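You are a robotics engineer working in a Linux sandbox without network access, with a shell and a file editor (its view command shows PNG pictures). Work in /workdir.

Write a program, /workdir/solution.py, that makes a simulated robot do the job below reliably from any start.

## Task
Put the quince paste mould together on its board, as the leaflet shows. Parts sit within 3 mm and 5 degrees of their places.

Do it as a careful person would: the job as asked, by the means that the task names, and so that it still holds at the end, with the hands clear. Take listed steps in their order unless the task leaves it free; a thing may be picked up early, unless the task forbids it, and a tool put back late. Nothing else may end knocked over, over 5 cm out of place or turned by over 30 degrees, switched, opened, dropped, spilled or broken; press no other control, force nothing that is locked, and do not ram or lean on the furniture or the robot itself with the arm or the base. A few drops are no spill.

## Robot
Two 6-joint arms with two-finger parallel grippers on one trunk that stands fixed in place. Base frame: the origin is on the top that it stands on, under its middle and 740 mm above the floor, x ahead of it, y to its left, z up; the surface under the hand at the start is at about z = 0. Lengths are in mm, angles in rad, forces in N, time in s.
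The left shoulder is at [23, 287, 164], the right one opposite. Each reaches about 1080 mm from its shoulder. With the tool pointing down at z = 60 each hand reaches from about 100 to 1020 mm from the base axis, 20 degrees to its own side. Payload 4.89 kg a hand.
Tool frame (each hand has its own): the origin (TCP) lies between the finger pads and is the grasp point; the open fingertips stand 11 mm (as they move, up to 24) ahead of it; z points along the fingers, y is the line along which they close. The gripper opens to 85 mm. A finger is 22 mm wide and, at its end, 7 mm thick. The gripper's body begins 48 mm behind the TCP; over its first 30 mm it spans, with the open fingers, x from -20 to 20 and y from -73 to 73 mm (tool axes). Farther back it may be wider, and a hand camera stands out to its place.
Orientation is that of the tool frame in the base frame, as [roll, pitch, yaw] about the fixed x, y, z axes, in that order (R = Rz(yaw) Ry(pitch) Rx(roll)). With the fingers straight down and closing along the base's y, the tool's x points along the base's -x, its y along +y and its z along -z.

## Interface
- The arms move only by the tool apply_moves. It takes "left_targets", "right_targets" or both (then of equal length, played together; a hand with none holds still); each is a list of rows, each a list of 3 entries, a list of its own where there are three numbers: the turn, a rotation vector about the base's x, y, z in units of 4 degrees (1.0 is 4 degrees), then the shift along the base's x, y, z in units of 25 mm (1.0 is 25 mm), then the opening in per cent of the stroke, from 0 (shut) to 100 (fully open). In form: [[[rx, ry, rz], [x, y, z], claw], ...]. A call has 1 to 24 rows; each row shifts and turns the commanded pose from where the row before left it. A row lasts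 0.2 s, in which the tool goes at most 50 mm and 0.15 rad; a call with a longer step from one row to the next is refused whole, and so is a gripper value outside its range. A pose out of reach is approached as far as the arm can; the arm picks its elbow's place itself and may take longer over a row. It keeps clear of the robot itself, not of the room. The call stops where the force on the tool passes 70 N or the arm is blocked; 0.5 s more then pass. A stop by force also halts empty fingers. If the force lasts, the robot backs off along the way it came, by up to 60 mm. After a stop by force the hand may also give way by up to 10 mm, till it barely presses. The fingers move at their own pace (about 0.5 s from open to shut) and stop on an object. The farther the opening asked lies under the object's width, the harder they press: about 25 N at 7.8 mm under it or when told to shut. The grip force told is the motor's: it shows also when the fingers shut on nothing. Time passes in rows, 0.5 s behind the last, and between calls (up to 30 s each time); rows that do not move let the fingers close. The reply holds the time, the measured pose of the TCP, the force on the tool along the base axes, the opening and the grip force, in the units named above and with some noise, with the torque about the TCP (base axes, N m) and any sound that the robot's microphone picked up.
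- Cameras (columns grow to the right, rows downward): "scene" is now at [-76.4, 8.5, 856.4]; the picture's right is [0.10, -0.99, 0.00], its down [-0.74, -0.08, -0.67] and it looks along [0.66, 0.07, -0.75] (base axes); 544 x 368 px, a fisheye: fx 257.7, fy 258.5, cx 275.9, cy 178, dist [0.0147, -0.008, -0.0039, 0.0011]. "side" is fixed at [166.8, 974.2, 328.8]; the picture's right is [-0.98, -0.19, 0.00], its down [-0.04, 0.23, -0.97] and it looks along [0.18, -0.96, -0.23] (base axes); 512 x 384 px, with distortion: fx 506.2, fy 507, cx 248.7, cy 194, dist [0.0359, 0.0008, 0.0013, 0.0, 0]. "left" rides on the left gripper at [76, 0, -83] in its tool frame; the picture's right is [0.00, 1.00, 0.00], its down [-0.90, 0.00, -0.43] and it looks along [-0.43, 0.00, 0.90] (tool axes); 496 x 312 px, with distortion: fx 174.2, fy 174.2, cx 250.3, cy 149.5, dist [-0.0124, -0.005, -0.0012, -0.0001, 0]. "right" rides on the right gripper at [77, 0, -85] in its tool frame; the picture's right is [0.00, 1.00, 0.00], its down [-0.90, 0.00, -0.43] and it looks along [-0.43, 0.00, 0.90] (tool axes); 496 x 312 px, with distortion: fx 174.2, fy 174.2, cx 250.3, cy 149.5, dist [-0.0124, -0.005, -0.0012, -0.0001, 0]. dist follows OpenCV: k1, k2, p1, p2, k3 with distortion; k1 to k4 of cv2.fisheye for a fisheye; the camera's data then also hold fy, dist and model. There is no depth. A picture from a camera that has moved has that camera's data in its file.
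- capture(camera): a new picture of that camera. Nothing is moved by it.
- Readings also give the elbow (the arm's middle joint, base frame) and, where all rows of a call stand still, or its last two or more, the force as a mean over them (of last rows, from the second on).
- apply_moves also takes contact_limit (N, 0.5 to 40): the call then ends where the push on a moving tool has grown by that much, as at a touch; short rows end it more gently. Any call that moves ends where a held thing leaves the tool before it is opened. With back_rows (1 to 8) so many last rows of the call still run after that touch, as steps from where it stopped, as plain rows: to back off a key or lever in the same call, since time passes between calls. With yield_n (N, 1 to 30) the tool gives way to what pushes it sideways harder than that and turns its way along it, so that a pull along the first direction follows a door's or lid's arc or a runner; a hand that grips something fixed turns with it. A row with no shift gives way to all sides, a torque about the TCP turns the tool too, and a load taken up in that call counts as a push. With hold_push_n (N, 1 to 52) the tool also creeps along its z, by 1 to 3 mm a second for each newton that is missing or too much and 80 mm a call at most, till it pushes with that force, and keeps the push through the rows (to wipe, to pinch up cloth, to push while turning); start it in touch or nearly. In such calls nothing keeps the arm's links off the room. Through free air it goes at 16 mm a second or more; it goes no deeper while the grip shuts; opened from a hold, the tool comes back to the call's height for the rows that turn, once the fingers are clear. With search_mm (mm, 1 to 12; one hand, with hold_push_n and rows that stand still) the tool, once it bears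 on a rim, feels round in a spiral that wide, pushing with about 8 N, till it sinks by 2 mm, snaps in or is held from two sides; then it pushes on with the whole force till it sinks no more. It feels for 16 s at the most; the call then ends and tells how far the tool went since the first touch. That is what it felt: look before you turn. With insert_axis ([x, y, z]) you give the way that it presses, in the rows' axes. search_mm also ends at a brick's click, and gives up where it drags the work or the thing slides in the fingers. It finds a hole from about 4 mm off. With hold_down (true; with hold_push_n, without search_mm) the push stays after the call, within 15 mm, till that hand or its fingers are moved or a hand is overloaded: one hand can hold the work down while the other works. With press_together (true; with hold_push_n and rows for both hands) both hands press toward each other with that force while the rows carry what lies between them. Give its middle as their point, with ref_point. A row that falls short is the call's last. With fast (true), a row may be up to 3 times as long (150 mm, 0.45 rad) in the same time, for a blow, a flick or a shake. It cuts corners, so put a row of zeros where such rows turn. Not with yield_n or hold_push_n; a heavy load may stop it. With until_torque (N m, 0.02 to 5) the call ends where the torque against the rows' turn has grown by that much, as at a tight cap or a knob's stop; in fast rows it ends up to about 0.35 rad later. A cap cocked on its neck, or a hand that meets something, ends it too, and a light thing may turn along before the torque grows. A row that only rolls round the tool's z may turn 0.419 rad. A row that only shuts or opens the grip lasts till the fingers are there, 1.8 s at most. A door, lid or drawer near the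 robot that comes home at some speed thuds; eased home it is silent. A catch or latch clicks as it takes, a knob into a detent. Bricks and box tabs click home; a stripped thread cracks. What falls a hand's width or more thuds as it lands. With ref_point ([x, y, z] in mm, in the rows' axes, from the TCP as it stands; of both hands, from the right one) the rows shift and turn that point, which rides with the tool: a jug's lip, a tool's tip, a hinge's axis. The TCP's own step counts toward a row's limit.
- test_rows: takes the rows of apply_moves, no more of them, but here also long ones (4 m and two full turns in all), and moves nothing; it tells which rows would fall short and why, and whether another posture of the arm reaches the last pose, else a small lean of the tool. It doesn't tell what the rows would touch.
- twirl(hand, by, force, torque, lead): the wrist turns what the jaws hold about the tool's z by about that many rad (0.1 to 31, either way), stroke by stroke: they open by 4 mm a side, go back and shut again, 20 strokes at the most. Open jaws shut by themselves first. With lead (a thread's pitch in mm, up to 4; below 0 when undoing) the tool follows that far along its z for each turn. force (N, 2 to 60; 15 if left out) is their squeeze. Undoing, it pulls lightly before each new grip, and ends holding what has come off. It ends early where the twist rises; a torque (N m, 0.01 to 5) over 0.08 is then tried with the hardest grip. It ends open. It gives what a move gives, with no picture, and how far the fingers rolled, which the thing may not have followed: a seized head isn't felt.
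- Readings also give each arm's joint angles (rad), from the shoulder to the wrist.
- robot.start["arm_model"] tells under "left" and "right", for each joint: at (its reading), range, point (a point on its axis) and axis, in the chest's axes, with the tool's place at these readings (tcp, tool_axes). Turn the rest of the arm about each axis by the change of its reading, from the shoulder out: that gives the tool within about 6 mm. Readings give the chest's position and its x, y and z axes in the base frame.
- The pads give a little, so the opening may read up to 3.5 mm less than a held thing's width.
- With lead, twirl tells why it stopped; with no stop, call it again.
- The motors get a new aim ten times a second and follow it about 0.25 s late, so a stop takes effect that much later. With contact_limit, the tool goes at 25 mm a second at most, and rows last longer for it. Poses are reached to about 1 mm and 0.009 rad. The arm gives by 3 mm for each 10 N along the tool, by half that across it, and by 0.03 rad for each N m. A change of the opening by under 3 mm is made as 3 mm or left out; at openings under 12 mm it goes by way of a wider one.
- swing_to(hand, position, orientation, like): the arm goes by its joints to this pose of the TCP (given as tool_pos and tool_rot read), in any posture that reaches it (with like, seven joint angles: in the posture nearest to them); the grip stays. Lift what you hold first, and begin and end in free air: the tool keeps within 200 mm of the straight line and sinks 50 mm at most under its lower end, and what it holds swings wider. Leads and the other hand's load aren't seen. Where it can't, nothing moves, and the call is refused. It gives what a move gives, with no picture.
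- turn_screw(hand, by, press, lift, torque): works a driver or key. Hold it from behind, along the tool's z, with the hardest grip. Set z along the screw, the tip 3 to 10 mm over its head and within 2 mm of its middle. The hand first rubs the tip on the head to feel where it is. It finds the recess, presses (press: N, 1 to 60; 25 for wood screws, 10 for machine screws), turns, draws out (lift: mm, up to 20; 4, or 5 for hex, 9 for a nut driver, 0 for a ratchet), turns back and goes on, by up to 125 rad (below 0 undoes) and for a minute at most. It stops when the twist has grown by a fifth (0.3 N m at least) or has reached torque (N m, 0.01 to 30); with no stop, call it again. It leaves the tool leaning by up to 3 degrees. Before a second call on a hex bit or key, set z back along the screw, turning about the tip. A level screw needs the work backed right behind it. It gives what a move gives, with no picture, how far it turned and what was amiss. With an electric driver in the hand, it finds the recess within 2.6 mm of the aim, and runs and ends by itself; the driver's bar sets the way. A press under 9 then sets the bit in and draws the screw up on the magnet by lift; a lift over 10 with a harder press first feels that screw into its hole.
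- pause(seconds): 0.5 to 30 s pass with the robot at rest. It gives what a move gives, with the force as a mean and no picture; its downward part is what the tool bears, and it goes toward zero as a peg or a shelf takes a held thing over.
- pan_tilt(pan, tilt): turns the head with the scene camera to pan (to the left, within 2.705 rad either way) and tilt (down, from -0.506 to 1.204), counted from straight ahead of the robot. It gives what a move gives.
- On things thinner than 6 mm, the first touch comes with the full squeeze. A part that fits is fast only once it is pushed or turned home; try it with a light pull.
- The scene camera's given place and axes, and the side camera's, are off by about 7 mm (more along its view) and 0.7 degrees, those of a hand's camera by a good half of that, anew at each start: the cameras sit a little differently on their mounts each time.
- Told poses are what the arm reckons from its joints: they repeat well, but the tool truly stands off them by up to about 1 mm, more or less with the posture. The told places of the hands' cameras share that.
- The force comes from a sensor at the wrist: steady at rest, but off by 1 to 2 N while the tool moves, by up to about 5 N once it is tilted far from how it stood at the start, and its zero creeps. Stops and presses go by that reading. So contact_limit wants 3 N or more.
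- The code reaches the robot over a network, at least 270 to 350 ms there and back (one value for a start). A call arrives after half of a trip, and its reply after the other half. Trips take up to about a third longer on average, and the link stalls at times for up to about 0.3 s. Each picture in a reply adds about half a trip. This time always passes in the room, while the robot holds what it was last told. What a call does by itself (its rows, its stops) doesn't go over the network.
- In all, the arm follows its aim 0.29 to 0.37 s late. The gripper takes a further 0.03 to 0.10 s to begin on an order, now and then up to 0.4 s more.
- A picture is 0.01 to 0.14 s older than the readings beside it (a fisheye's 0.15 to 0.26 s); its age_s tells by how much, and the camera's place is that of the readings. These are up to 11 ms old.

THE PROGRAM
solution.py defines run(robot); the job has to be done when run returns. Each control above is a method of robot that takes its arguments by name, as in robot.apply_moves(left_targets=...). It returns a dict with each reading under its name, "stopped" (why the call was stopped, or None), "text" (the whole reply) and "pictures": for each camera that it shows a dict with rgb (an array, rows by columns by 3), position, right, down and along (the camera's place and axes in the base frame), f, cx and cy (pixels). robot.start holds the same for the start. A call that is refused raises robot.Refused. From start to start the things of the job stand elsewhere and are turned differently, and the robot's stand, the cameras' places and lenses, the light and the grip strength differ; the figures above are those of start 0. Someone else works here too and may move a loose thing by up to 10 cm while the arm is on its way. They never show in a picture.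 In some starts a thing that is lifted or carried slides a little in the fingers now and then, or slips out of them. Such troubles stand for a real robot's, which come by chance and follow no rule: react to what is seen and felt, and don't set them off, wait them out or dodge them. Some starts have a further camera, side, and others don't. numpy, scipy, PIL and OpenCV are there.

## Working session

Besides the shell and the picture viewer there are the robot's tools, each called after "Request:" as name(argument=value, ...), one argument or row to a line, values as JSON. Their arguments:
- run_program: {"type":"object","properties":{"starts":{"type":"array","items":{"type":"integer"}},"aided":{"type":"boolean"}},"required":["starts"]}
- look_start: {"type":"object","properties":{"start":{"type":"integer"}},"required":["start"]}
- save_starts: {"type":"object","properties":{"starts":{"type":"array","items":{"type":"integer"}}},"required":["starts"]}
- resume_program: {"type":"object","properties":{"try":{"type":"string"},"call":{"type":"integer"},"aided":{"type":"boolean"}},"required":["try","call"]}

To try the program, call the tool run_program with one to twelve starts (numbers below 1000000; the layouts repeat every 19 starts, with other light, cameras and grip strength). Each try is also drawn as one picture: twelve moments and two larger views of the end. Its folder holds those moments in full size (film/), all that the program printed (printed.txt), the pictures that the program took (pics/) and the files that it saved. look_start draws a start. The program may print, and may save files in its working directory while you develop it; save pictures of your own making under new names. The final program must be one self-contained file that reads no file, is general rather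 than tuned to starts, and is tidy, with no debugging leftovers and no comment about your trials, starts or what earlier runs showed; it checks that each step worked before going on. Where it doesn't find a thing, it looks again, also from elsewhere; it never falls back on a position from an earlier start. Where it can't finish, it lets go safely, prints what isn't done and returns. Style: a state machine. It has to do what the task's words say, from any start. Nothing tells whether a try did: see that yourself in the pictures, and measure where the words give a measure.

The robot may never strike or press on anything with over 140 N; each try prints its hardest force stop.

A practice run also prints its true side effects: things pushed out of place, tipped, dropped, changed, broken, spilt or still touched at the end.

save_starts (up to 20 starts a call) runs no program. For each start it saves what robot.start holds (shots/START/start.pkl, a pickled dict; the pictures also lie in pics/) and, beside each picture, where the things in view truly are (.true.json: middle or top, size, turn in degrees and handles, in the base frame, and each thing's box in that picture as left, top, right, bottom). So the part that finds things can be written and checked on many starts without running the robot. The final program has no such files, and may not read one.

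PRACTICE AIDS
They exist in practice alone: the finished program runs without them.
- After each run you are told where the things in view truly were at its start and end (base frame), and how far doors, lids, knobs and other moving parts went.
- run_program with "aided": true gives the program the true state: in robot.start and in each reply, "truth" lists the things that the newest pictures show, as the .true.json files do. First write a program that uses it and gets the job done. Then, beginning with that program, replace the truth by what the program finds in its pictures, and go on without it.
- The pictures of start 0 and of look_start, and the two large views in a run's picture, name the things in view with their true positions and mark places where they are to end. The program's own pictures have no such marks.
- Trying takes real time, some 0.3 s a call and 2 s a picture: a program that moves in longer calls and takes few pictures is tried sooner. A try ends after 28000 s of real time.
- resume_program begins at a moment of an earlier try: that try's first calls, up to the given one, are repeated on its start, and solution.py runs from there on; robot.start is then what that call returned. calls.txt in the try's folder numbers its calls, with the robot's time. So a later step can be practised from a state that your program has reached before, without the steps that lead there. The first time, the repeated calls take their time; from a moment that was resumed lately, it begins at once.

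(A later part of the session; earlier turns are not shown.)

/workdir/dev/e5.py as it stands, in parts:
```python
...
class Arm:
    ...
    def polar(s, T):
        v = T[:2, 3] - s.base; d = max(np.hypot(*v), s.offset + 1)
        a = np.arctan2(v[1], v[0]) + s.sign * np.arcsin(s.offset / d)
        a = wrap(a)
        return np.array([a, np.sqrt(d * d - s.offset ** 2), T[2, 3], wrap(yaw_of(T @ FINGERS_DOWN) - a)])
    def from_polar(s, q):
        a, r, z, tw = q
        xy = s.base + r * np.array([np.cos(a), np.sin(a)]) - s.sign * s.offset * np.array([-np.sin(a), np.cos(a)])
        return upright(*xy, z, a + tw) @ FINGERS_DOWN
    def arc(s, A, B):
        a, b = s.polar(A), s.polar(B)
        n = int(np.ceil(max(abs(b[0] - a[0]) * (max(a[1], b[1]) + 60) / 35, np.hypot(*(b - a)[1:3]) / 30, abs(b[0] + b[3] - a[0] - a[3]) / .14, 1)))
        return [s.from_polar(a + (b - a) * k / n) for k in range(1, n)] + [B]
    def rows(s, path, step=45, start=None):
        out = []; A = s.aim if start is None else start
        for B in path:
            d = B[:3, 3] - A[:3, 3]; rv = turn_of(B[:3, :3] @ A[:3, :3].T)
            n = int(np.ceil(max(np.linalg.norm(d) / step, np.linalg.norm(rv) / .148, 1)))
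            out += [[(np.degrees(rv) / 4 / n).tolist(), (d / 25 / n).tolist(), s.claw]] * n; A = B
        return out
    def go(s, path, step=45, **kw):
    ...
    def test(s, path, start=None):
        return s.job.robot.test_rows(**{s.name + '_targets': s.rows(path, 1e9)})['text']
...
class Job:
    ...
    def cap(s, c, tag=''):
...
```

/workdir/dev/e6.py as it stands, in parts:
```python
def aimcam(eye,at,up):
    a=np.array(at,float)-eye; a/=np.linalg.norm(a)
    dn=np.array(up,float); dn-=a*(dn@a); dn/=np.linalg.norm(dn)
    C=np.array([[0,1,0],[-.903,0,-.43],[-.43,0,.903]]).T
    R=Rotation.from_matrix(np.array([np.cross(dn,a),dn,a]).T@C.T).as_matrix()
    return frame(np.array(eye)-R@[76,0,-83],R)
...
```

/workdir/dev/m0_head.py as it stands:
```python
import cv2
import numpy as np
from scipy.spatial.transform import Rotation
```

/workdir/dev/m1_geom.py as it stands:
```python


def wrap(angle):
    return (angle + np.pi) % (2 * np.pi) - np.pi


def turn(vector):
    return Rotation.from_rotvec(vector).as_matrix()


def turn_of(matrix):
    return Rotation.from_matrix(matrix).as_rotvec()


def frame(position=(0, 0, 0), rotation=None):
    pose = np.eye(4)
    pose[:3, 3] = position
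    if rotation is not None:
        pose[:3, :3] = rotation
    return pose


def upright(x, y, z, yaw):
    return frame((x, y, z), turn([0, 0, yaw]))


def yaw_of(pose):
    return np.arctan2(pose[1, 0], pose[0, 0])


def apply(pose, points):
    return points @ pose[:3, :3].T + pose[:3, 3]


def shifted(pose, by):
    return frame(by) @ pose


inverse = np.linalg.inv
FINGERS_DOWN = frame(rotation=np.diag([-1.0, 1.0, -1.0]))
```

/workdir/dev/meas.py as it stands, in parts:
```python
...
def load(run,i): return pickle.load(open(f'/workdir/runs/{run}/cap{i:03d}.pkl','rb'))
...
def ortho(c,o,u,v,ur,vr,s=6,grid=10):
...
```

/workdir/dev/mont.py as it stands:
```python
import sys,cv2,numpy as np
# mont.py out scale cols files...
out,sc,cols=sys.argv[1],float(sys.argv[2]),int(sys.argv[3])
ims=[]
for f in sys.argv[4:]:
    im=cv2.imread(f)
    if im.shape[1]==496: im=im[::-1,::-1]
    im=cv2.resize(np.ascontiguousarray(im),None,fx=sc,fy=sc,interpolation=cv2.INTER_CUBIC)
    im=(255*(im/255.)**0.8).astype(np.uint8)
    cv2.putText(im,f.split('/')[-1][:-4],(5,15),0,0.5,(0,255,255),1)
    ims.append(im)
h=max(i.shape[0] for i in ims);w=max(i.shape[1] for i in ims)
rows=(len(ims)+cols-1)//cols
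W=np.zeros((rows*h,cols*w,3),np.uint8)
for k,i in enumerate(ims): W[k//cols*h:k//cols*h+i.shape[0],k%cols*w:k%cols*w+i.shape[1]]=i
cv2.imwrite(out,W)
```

View /workdir/v/a.png

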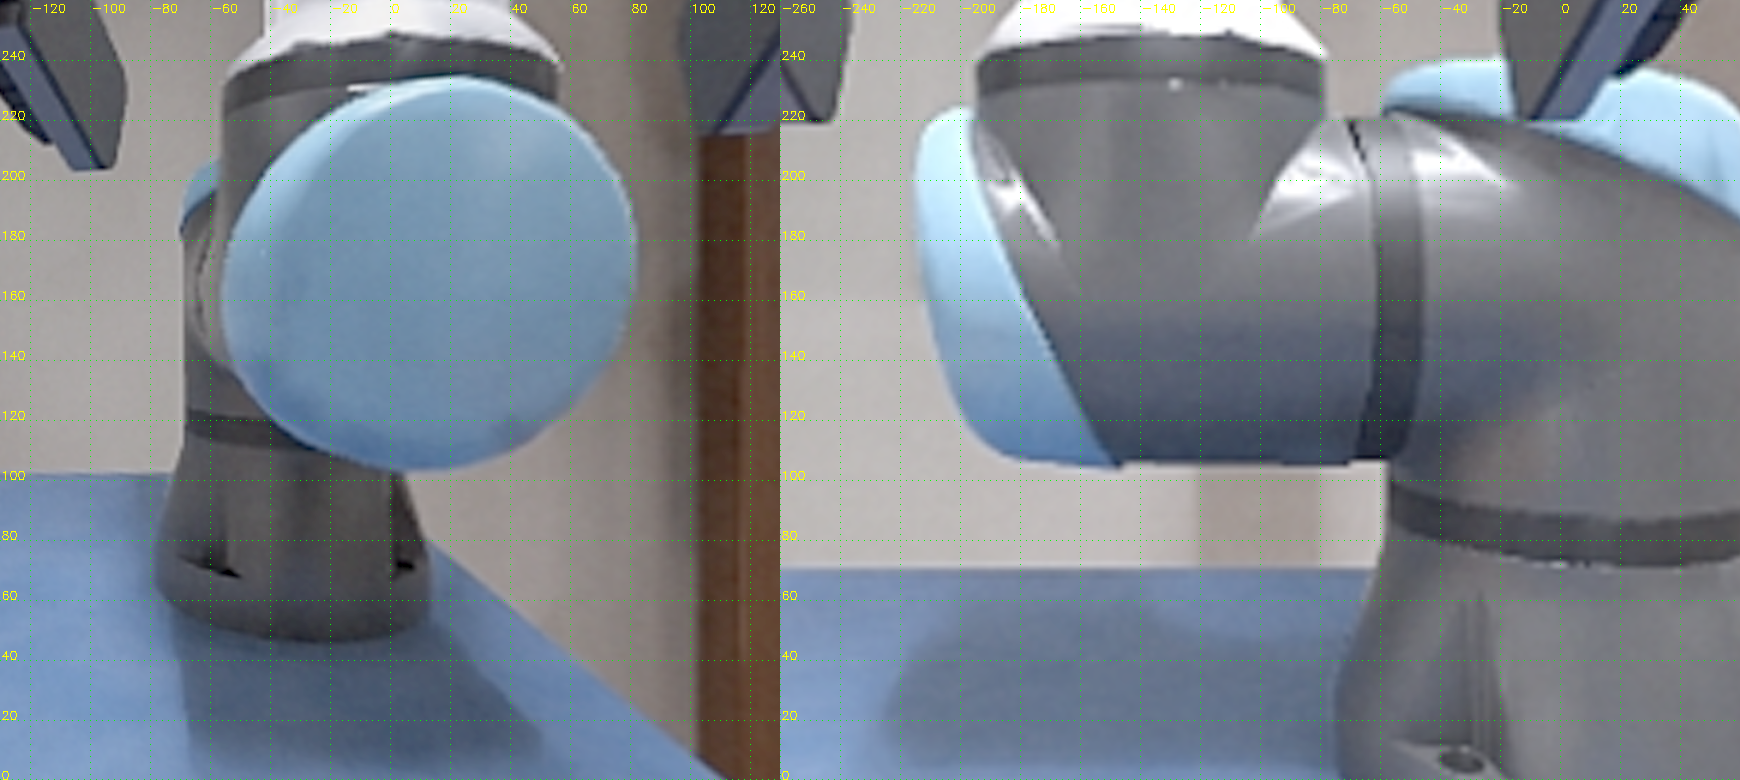

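```bash
cd /workdir/dev; cat > e7.py <<'EOF'
def run(robot):
    j=Job(robot); d=np.radians
    L,R=j.arms['left'],j.arms['right']
    L.go([shifted(L.aim,[0,0,120])]); R.go([shifted(R.aim,[0,0,120])])
    q=R.polar(R.aim); print(q, j.last['right_joint angles'])
    R.go(R.arc(R.aim,R.from_polar([q[0],220,400,q[3]]))); print(j.last['right_joint angles'])
    for a in range(int(np.degrees(q[0])),10,10):
        ok=R.go(R.arc(R.aim,R.from_polar([d(a),220,400,0])),step=10)
        t=j.last['text']
        if 'leant' in t or 'hardest' in t or not ok: print(a,t[t.find('right_elbow'):].replace('\n',' ')); break
    print('right done')
    L.go(L.arc(L.aim,L.from_polar([0,220,400,0]))); print(j.last['left_joint angles'])
    for a in range(0,110,5):
        ok=L.go(L.arc(L.aim,L.from_polar([d(a),220,400,0])),step=10)
        t=j.last['text']
        if 'leant' in t or 'hardest' in t or not ok: print(a,t[t.find('right_elbow'):].replace('\n',' ')); break
    print('left done')
EOF
cat m0_head.py m1_geom.py e5.py e7.py > ../solution.py
```

```text
(no output)
```

Request:
run_program(
  starts=[6,1],
  aided=true,
)

```text
start 6: the program ran to its end; ended at 60 s after 32 calls; force stops 0; side effects: none; picture: runs/010_start6/film.png
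truly, at the start (base frame, mm): mould side middle [292.0, 346.0, 47.0], turned -82.0 degrees; mould side middle [229.0, 337.0, 47.0], turned 98.0 degrees; cross wall middle [195.0, -264.0, 43.0], turned 5.0 degrees; cross wall middle [199.0, -314.0, 43.0], turned 5.0 degrees; cross wall middle [204.0, -364.0, 43.0], turned 5.0 degrees; dark tie bar middle [-34.0, -182.0, 21.0], turned 124.0 degrees; dark tie bar middle [404.0, -315.0, 21.0], turned -115.0 degrees; mould lid middle [464.0, 362.0, 19.0], turned 165.0 degrees; leaflet middle [511.0, 40.0, 133.0], turned -87.0 degrees; mould board middle [210.0, 0.0, 17.0], turned -90.0 degrees
truly, at the end (base frame, mm): mould side middle [292.0, 346.0, 47.0], turned -82.0 degrees; mould side middle [229.0, 340.0, 47.0], turned 98.0 degrees; cross wall middle [195.0, -264.0, 43.0], turned 5.0 degrees; cross wall middle [199.0, -314.0, 43.0], turned 5.0 degrees; cross wall middle [204.0, -364.0, 43.0], turned 5.0 degrees; dark tie bar middle [-34.0, -182.0, 21.0], turned 124.0 degrees; dark tie bar middle [404.0, -315.0, 21.0], turned -115.0 degrees; mould lid middle [464.0, 362.0, 19.0], turned 165.0 degrees; short rack middle [199.0, -314.0, 13.0], turned 5.0 degrees
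[ -1.67030825 344.78150954 380.1          1.67190091] [-1.67, -0.346, 0.0, 1.766, 1.422, 1.571, -1.672]
[-1.67, -0.627, 0.0, 1.848, 1.225, 1.571, -1.672]
right done
[0.002, -0.627, 0.0, 1.848, 1.225, 1.569, 0.002]
80 right_elbow: [-188.0, -436.1, 508.9] left joints allow a turn about the tool's z of: [2.967, -2.967] the left upper arm leant on something, up to 5 N chest position: [0.1, 0.0, 164.0] chest axes: [[1.0, 0.0, 0.0], [0.0, 1.0, 0.0], [0.0, 0.0, 1.0]] head pan, tilt: [0.229, 1.201]
left done

start 1: the program ran to its end; ended at 73 s after 38 calls; force stops 0; side effects: none; picture: runs/010_start1/film.png
truly, at the start (base frame, mm): mould side middle [298.0, 294.0, 47.0], turned -105.0 degrees; mould side middle [236.0, 310.0, 47.0], turned 75.0 degrees; cross wall middle [181.0, -303.0, 43.0], turned 21.0 degrees; cross wall middle [199.0, -349.0, 43.0], turned 21.0 degrees; cross wall middle [216.0, -396.0, 43.0], turned 21.0 degrees; dark tie bar middle [412.0, -67.0, 21.0], turned 97.0 degrees; dark tie bar middle [353.0, -433.0, 21.0], turned -32.0 degrees; mould lid middle [584.0, 285.0, 19.0], turned -82.0 degrees; mould board middle [310.0, -50.0, 17.0], turned -90.0 degrees; leaflet middle [607.0, -152.0, 133.0], turned -91.0 degrees
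truly, at the end (base frame, mm): mould side middle [298.0, 294.0, 47.0], turned -105.0 degrees; mould side middle [236.0, 310.0, 47.0], turned 75.0 degrees; cross wall middle [181.0, -303.0, 43.0], turned 21.0 degrees; cross wall middle [199.0, -349.0, 43.0], turned 21.0 degrees; cross wall middle [216.0, -396.0, 43.0], turned 21.0 degrees; dark tie bar middle [412.0, -67.0, 21.0], turned 97.0 degrees; dark tie bar middle [353.0, -433.0, 21.0], turned -32.0 degrees; mould lid middle [584.0, 285.0, 19.0], turned -82.0 degrees; short rack middle [199.0, -349.0, 13.0], turned 21.0 degrees; mould board middle [310.0, -50.0, 17.0], turned -90.0 degrees
[ -1.76476486 339.84200015 404.2          1.76317221] [-1.766, -0.346, 0.0, 1.705, 1.361, 1.569, -1.765]
[-1.766, -0.627, 0.0, 1.85, 1.225, 1.569, -1.765]
right done
[0.002, -0.625, 0.0, 1.848, 1.225, 1.569, 0.002]
left done
```

```bash
cd /workdir/dev; python3 - <<'EOF'
import json
L=json.load(open('/workdir/dev/layouts.json'))
open('/workdir/dev/e5b.py','w').write('L='+repr(L)+'''
def run(robot):
    j=Job(robot); d=np.radians
    for a in j.arms.values():
        up=a.aim.copy(); up[2,3]=400; q=a.polar(up); m=a.from_polar([q[0],220,460,q[3]])
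        a.go([up]+a.arc(up,m)+a.arc(m,a.from_polar([0,220,520,0])))
    print(j.last['text'])
    robot.pan_tilt(pan=0,tilt=1.2); r=j.cap('scene','room')
    Z={'cross wall':66,'mould side':72,'dark tie bar':38,'mould lid':42}
    for hand,other in (('left','right'),('right','left')):
        a=j.arms[hand]; o=j.arms[other]
        o.go(o.arc(o.aim,o.from_polar([-o.sign*d(65),200,700,0]))); print(j.last[other+'_joint angles'])
        a.go(a.arc(a.aim,upright(330,0,220,0)@FINGERS_DOWN))
        j.cap('scene','room')
        for s,T in L.items():
            for n,x,y,yaw in T:
                if n not in Z: continue
                if (y>100)==(hand=='left'): continue
                dist=np.hypot(x-60,abs(y)-420)
                if dist>262: continue
                for fl in (0,180):
                    G=upright(x,y,Z[n],d(yaw+fl))@FINGERS_DOWN; U=shifted(G,[0,0,125])
                    if abs(a.polar(G)[3])>2.95: t='twist'
                    else: t=a.test(a.arc(a.aim,U)[::-3][::-1]+[G])
                    print(s,n,x,y,round(dist),hand,round(np.degrees(a.polar(G)[3])),'|',t.replace('\\n',' ')[:300])
        a.go(a.arc(a.aim,a.from_polar([0,220,520,0])))
        o.go(o.arc(o.aim,o.from_polar([0,220,520,0])))
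''')
EOF
sed -i 's/np.linalg.norm(rv) \/ .148, 1/np.linalg.norm(rv) \/ (.148 if step < 1e6 else 9), 1/' e5.py
cat m0_head.py m1_geom.py e5.py e5b.py > ../solution.py
```

```text
(no output)
```

Request:
run_program(
  starts=[6],
  aided=true,
)

```text
start 6: the program ran to its end; ended at 86 s after 138 calls; force stops 0; side effects: none; picture: runs/011_start6/film.png
truly, at the start (base frame, mm): mould side middle [292.0, 346.0, 47.0], turned -82.0 degrees; mould side middle [229.0, 337.0, 47.0], turned 98.0 degrees; cross wall middle [195.0, -264.0, 43.0], turned 5.0 degrees; cross wall middle [199.0, -314.0, 43.0], turned 5.0 degrees; cross wall middle [204.0, -364.0, 43.0], turned 5.0 degrees; dark tie bar middle [-34.0, -182.0, 21.0], turned 124.0 degrees; dark tie bar middle [404.0, -315.0, 21.0], turned -115.0 degrees; mould lid middle [464.0, 362.0, 19.0], turned 165.0 degrees; leaflet middle [511.0, 40.0, 133.0], turned -87.0 degrees; mould board middle [210.0, 0.0, 17.0], turned -90.0 degrees
truly, at the end (base frame, mm): mould side middle [292.0, 346.0, 47.0], turned -82.0 degrees; mould side middle [229.0, 337.0, 47.0], turned 98.0 degrees; cross wall middle [195.0, -264.0, 43.0], turned 5.0 degrees; cross wall middle [199.0, -314.0, 43.0], turned 5.0 degrees; cross wall middle [204.0, -364.0, 43.0], turned 5.0 degrees; dark tie bar middle [-34.0, -182.0, 21.0], turned 124.0 degrees; dark tie bar middle [404.0, -315.0, 21.0], turned -115.0 degrees; mould lid middle [464.0, 362.0, 19.0], turned 165.0 degrees
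27, 0.122, 0.0] rad about the base axes)
18 cross wall 220.0 -375.0 166 left -95 | every row is in reach
18 cross wall 234.0 -423.0 174 left 85 | every row is in reach
18 cross wall 234.0 -423.0 174 left -95 | every row is in reach
[1.134, -0.148, 0.0, 0.571, 0.428, 1.569, 0.003]
0 mould side 233.0 336.0 192 right 36 | every row is in reach
0 mould side 233.0 336.0 192 right -144 | every row is in reach
0 mould side 295.0 351.0 245 right -140 | every row is in reach
0 mould side 295.0 351.0 245 right 40 | every row is in reach
1 mould side 236.0 310.0 208 right 9 | every row is in reach
1 mould side 236.0 310.0 208 right -171 | twist
4 mould side 213.0 256.0 224 right 21 | every row is in reach
4 mould side 213.0 256.0 224 right -159 | every row is in reach
5 mould side 236.0 239.0 252 right 36 | every row is in reach
5 mould side 236.0 239.0 252 right -144 | every row is in reach
6 mould side 229.0 337.0 188 right 31 | every row is in reach
6 mould side 229.0 337.0 188 right -149 | every row is in reach
6 mould side 292.0 346.0 244 right -146 | every row is in reach
6 mould side 292.0 346.0 244 right 34 | every row is in reach
7 mould side 234.0 305.0 209 right 30 | every row is in reach
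7 mould side 234.0 305.0 209 right -150 | every row is in reach
7 mould side 297.0 312.0 260 right -146 | every row is in reach
7 mould side 297.0 312.0 260 right 34 | every row is in reach
10 mould side 277.0 405.0 218 right 11 | every row is in reach
10 mould side 277.0 405.0 218 right -169 | twist
11 mould side 238.0 379.0 183 right 11 | every row is in reach
11 mould side 238.0 379.0 183 right -169 | every row is in reach
11 mould side 300.0 367.0 246 right -165 | every row is in reach
11 mould side 300.0 367.0 246 right 15 | every row is in reach
13 mould side 217.0 218.0 256 right 22 | every row is in reach
13 mould side 217.0 218.0 256 right -158 | every row is in reach
15 mould side 277.0 400.0 218 right -5 | every row is in reach
15 mould side 277.0 400.0 218 right 175 | twist
16 mould side 281.0 360.0 229 right 15 | every row is in reach
16 mould side 281.0 360.0 229 right -165 | every row is in reach
17 mould side 319.0 405.0 259 right 7 | every row is in reach
17 mould side 319.0 405.0 259 right -173 | twist
18 mould side 189.0 259.0 206 right 34 | every row is in reach
18 mould side 189.0 259.0 206 right -146 | every row is in reach
18 mould side 251.0 273.0 241 right -142 | every row is in reach
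18 mould side 251.0 273.0 241 right 38 | every row is in reach
```

```bash
cd /workdir; R=runs/011_start6; grep "|" $R/printed.txt | grep -v "every row" | grep -v twist | cut -c1-190; grep -c "every row" $R/printed.txt;  python3 dev/mont.py v/a.png 1.2 3 $R/cap00*.png
```

```text
1 cross wall 181.0 -303.0 168 left 91 | left hand would fall short: row 5 (row 5: the arm would meet the other arm; short by 16.0 mm and 0.0 rad; no clear posture reaches the last pose from 
1 cross wall 199.0 -349.0 156 left 91 | left hand would fall short: row 5 (row 5: the arm would meet the other arm; short by 49.0 mm and 0.0 rad; no clear posture reaches the last pose from 
1 cross wall 216.0 -396.0 158 left 91 | left hand would fall short: row 6 (row 6: the arm would meet the other arm; short by 36.0 mm and 0.0 rad; no clear posture reaches the last pose from 
6 cross wall 204.0 -364.0 155 left 75 | left hand would fall short: row 5 (row 5: the arm would meet the other arm; short by 49.0 mm and 0.0 rad; no clear posture reaches the last pose from 
13 dark tie bar 169.0 -299.0 163 left -156 | left hand would fall short: row 11 (row 11: the arm would meet the robot's body; short by 9.0 mm and 0.0 rad; no clear posture reaches the last p
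13 dark tie bar 169.0 -299.0 163 left 24 | left hand would fall short: row 5 (row 5: the arm would meet the robot's body; short by 9.0 mm and 0.0 rad; no clear posture reaches the last pose 
16 cross wall 199.0 -325.0 168 left 80 | left hand would fall short: row 5 (row 5: the arm would meet the other arm; short by 5.0 mm and 0.0 rad; no clear posture reaches the last pose from 
18 cross wall 220.0 -375.0 166 left 85 | left hand would fall short: row 5 (row 5: the arm would meet the other arm; short by 21.0 mm and 0.0 rad; no clear posture reaches the last pose from
116
```

View /workdir/v/a.png

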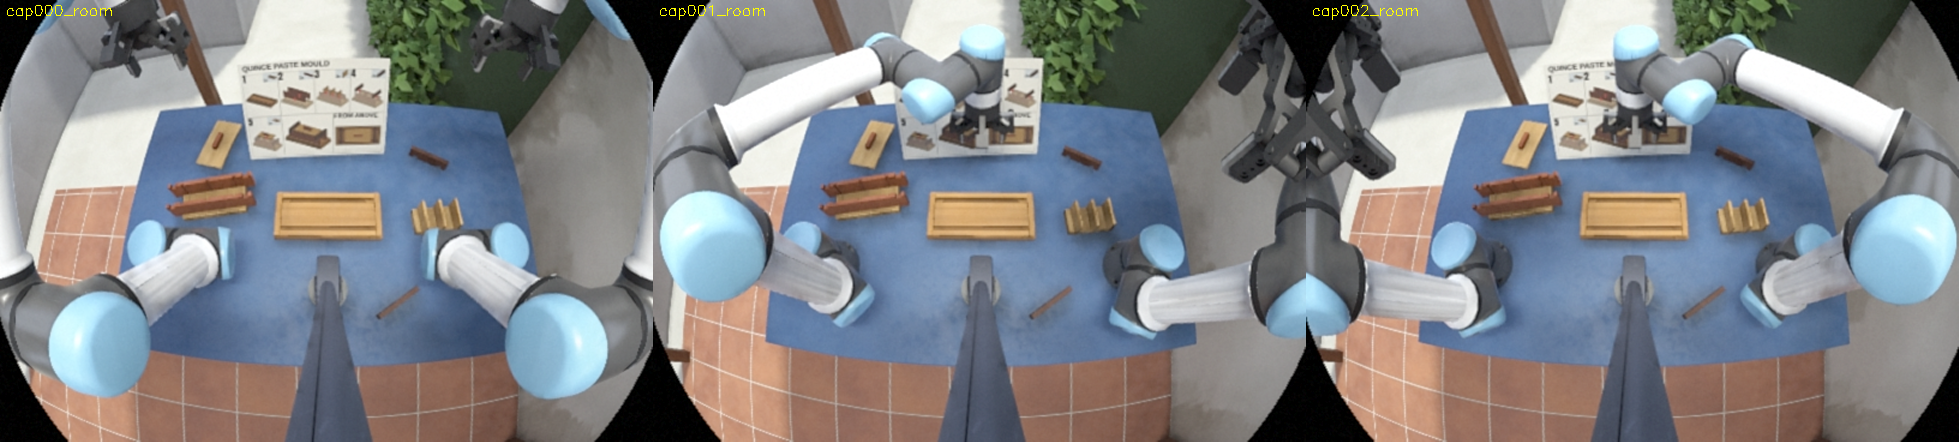

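```bash
cd /workdir/dev; sed -n '1,7p' e6.py > e8.py; cat >> e8.py <<'EOF'
def run(robot):
    j=Job(robot); d=np.radians
    L,R=j.arms['left'],j.arms['right']
    L.go([shifted(L.aim,[0,0,120])]); R.go([shifted(R.aim,[0,0,120])])
    L.go(L.arc(L.aim,upright(350,250,350,d(-90))@FINGERS_DOWN))
    R.go(R.arc(R.aim,upright(350,-150,260,d(90))@FINGERS_DOWN))
    T=aimcam(np.array([350.,60,310]),[350,-150,310],[0,0,1])
    L.go([shifted(T,[0,100,0]),T])
    for w in (100,40,30,12):
        R.claw=w; R.go([R.aim]); j.cap('left','g'); j.cap('right','own')
    R.go(R.arc(R.aim,upright(350,-150,260,0)@FINGERS_DOWN)); j.cap('left','g')
EOF
cat m0_head.py m1_geom.py e5.py e8.py > ../solution.py
```

```text
(no output)
```

Request:
run_program(
  starts=[9],
  aided=true,
)

```text
start 9: the program crashed; ended at 0 s after 0 calls; force stops 0; side effects: none; picture: runs/012_start9/film.png
truly, at the start (base frame, mm): mould side middle [410.0, 336.0, 47.0], turned -69.0 degrees; mould side middle [350.0, 313.0, 47.0], turned 111.0 degrees; cross wall middle [350.0, -243.0, 43.0], turned 1.0 degrees; cross wall middle [351.0, -293.0, 43.0], turned 1.0 degrees; cross wall middle [352.0, -343.0, 43.0], turned 1.0 degrees; dark tie bar middle [527.0, -197.0, 21.0], turned -125.0 degrees; dark tie bar middle [525.0, -378.0, 21.0], turned 133.0 degrees; mould lid middle [609.0, 349.0, 19.0], turned 37.0 degrees; leaflet middle [684.0, -50.0, 133.0], turned -90.0 degrees; short rack middle [351.0, -293.0, 13.0], turned 1.0 degrees; mould board middle [360.0, 0.0, 17.0], turned -90.0 degrees
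truly, at the end (base frame, mm): mould side middle [410.0, 336.0, 47.0], turned -69.0 degrees; mould side middle [350.0, 313.0, 47.0], turned 111.0 degrees; cross wall middle [350.0, -243.0, 43.0], turned 1.0 degrees; cross wall middle [351.0, -293.0, 43.0], turned 1.0 degrees; cross wall middle [352.0, -343.0, 43.0], turned 1.0 degrees; dark tie bar middle [527.0, -197.0, 21.0], turned -125.0 degrees; dark tie bar middle [525.0, -378.0, 21.0], turned 133.0 degrees; mould lid middle [609.0, 349.0, 19.0], turned 37.0 degrees; leaflet middle [684.0, -50.0, 133.0], turned -90.0 degrees; short rack middle [351.0, -293.0, 13.0], turned 1.0 degrees; mould board middle [360.0, 0.0, 17.0], turned -90.0 degrees
Traceback (most recent call last):
  File "solution.py", line 114
    def run(robot):
    ^^^
IndentationError: expected an indented block after function definition on line 113
```

```bash
cd /workdir/dev; python3 -c "
from meas import *
R='012_start9'
I=[]
for i in (0,2,6):
    c=load(R,i); print(c['right_width'])
    I.append(ortho(c,c['right_tool_pos'],[-1,0,0],[0,0,1],(-85,85),(-30,150),3.5,10))
c=load(R,8)
J=[ortho(c,c['right_tool_pos'],[-1,0,0],[0,0,1],(-80,130),(-30,150),3.5,10)]
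for i in (3,):
    J.append(cv2.resize(load(R,i)['rgb'][::-1,::-1,::-1].copy(),(1050,630)))
cv2.imwrite('../v/a.png',np.vstack([np.hstack(I),np.hstack(J)]))
"
```

```text
Traceback (most recent call last):
  File "<string>", line 6, in <module>
    c=load(R,i); print(c['right_width'])
  File "/workdir/dev/meas.py", line 3, in load
    def load(run,i): return pickle.load(open(f'/workdir/runs/{run}/cap{i:03d}.pkl','rb'))
                                        ~~~~^^^^^^^^^^^^^^^^^^^^^^^^^^^^^^^^^^^^^^^^^^^^
FileNotFoundError: [Errno 2] No such file or directory: '/workdir/runs/012_start9/cap000.pkl'
```

View /workdir/v/a.png

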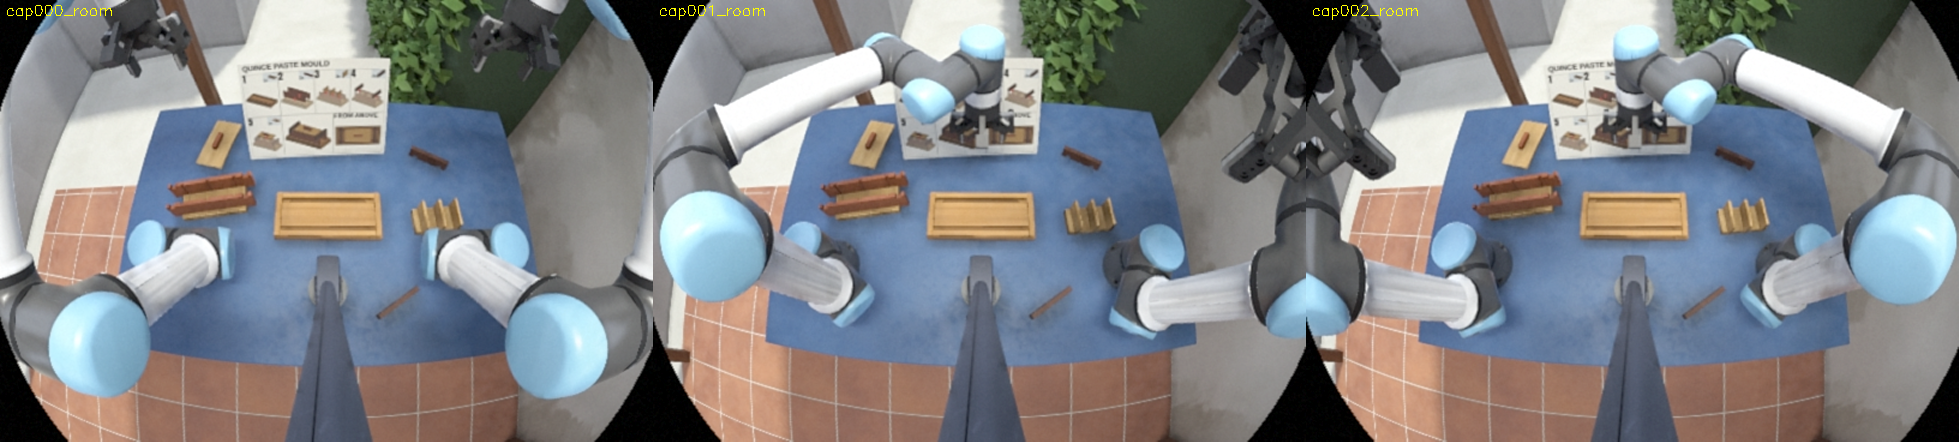

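```bash
cd /workdir; ls; ls dev runs; cat dev/m0_head.py dev/m1_geom.py dev/e5.py
```

```text
dev
pics
runs
shots
solution.py
start0
v
dev:
base.py
e1.py
e2.py
e3.py
e4.py
e5.py
e5b.py
e6.py
e7.py
e8.py
layouts.json
m0_head.py
m1_geom.py
meas.py
mont.py

runs:
002_start3
003_start3
004_start3
005_start3
006_start3
007_start3
008_start6
009_start9
010_start1
010_start6
011_start6
012_start9
import cv2
import numpy as np
from scipy.spatial.transform import Rotation


def wrap(angle):
    return (angle + np.pi) % (2 * np.pi) - np.pi


def turn(vector):
    return Rotation.from_rotvec(vector).as_matrix()


def turn_of(matrix):
    return Rotation.from_matrix(matrix).as_rotvec()


def frame(position=(0, 0, 0), rotation=None):
    pose = np.eye(4)
    pose[:3, 3] = position
    if rotation is not None:
        pose[:3, :3] = rotation
    return pose


def upright(x, y, z, yaw):
    return frame((x, y, z), turn([0, 0, yaw]))


def yaw_of(pose):
    return np.arctan2(pose[1, 0], pose[0, 0])


def apply(pose, points):
    return points @ pose[:3, :3].T + pose[:3, 3]


def shifted(pose, by):
    return frame(by) @ pose


inverse = np.linalg.inv
FINGERS_DOWN = frame(rotation=np.diag([-1.0, 1.0, -1.0]))
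import pickle
class Arm:
    def __init__(s, job, name):
        s.job, s.name = job, name
        s.sign = 1 if name == 'left' else -1
        m = job.robot.start['arm_model'][name]
        s.base = np.array(m['point'][0][:2])
        s.offset = abs((np.array(m['tcp']) - m['point'][0]) @ m['axis'][1])
        s.aim = s.pose(); s.claw = 100
    def pose(s):
        r = s.job.last
        return frame(r[s.name + '_tool_pos'], Rotation.from_euler('xyz', r[s.name + '_tool_rot']).as_matrix())
    def polar(s, T):
        v = T[:2, 3] - s.base; d = max(np.hypot(*v), s.offset + 1)
        a = np.arctan2(v[1], v[0]) + s.sign * np.arcsin(s.offset / d)
        a = wrap(a)
        return np.array([a, np.sqrt(d * d - s.offset ** 2), T[2, 3], wrap(yaw_of(T @ FINGERS_DOWN) - a)])
    def from_polar(s, q):
        a, r, z, tw = q
        xy = s.base + r * np.array([np.cos(a), np.sin(a)]) - s.sign * s.offset * np.array([-np.sin(a), np.cos(a)])
        return upright(*xy, z, a + tw) @ FINGERS_DOWN
    def arc(s, A, B):
        a, b = s.polar(A), s.polar(B)
        n = int(np.ceil(max(abs(b[0] - a[0]) * (max(a[1], b[1]) + 60) / 35, np.hypot(*(b - a)[1:3]) / 30, abs(b[0] + b[3] - a[0] - a[3]) / .14, 1)))
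        return [s.from_polar(a + (b - a) * k / n) for k in range(1, n)] + [B]
    def rows(s, path, step=45, start=None):
        out = []; A = s.aim if start is None else start
        for B in path:
            d = B[:3, 3] - A[:3, 3]; rv = turn_of(B[:3, :3] @ A[:3, :3].T)
            n = int(np.ceil(max(np.linalg.norm(d) / step, np.linalg.norm(rv) / (.148 if step < 1e6 else 9), 1)))
            out += [[(np.degrees(rv) / 4 / n).tolist(), (d / 25 / n).tolist(), s.claw]] * n; A = B
        return out
    def go(s, path, step=45, **kw):
        rows = s.rows(path, step)
        while rows:
            s.job.last = s.job.robot.apply_moves(**{s.name + '_targets': rows[:24]}, **kw); rows = rows[24:]
            if s.job.last['stopped']:
                print('STOP', s.job.last['stopped']); s.aim = s.pose(); return False
        s.aim = path[-1]
        e = s.pose()[:3, 3] - s.aim[:3, 3]
        if np.linalg.norm(e) > 3: print('short', s.name, e, s.job.last['text'][-300:])
        return True
    def test(s, path, start=None):
        return s.job.robot.test_rows(**{s.name + '_targets': s.rows(path, 1e9)})['text']
    def park(s):
        up = s.aim.copy(); up[2, 3] = max(up[2, 3], 400)
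        q = s.polar(up); mid = s.from_polar([q[0], 330, 600, q[3]])
        s.go([up] + s.arc(up, mid) + s.arc(mid, s.from_polar([s.sign * np.radians(165), 330, 650, 0])))
    def unpark(s):
        mid = s.from_polar([0, 330, 600, 0])
        s.go(s.arc(s.aim, mid) + s.arc(mid, s.from_polar([0, 330, 350, 0])))
class Job:
    def __init__(s, robot):
        s.robot = robot; s.last = robot.start; s.n = 0
        s.arms = {n: Arm(s, n) for n in ('left', 'right')}
    def cap(s, c, tag=''):
        r = s.robot.capture(camera=c); p = r['pictures'][c]
        d = dict(p); d['tag'] = tag; d['cam'] = c; d['truth'] = r.get('truth')
        for h in ('left', 'right'):
            for k in ('_tool_pos', '_tool_rot', '_width'): d[h + k] = r.get(h + k, s.last.get(h + k))
        pickle.dump(d, open(f'cap{s.n:03d}.pkl', 'wb'))
        cv2.imwrite(f'cap{s.n:03d}_{tag}.png', p['rgb'][:, :, ::-1]); s.n += 1
        return r
```

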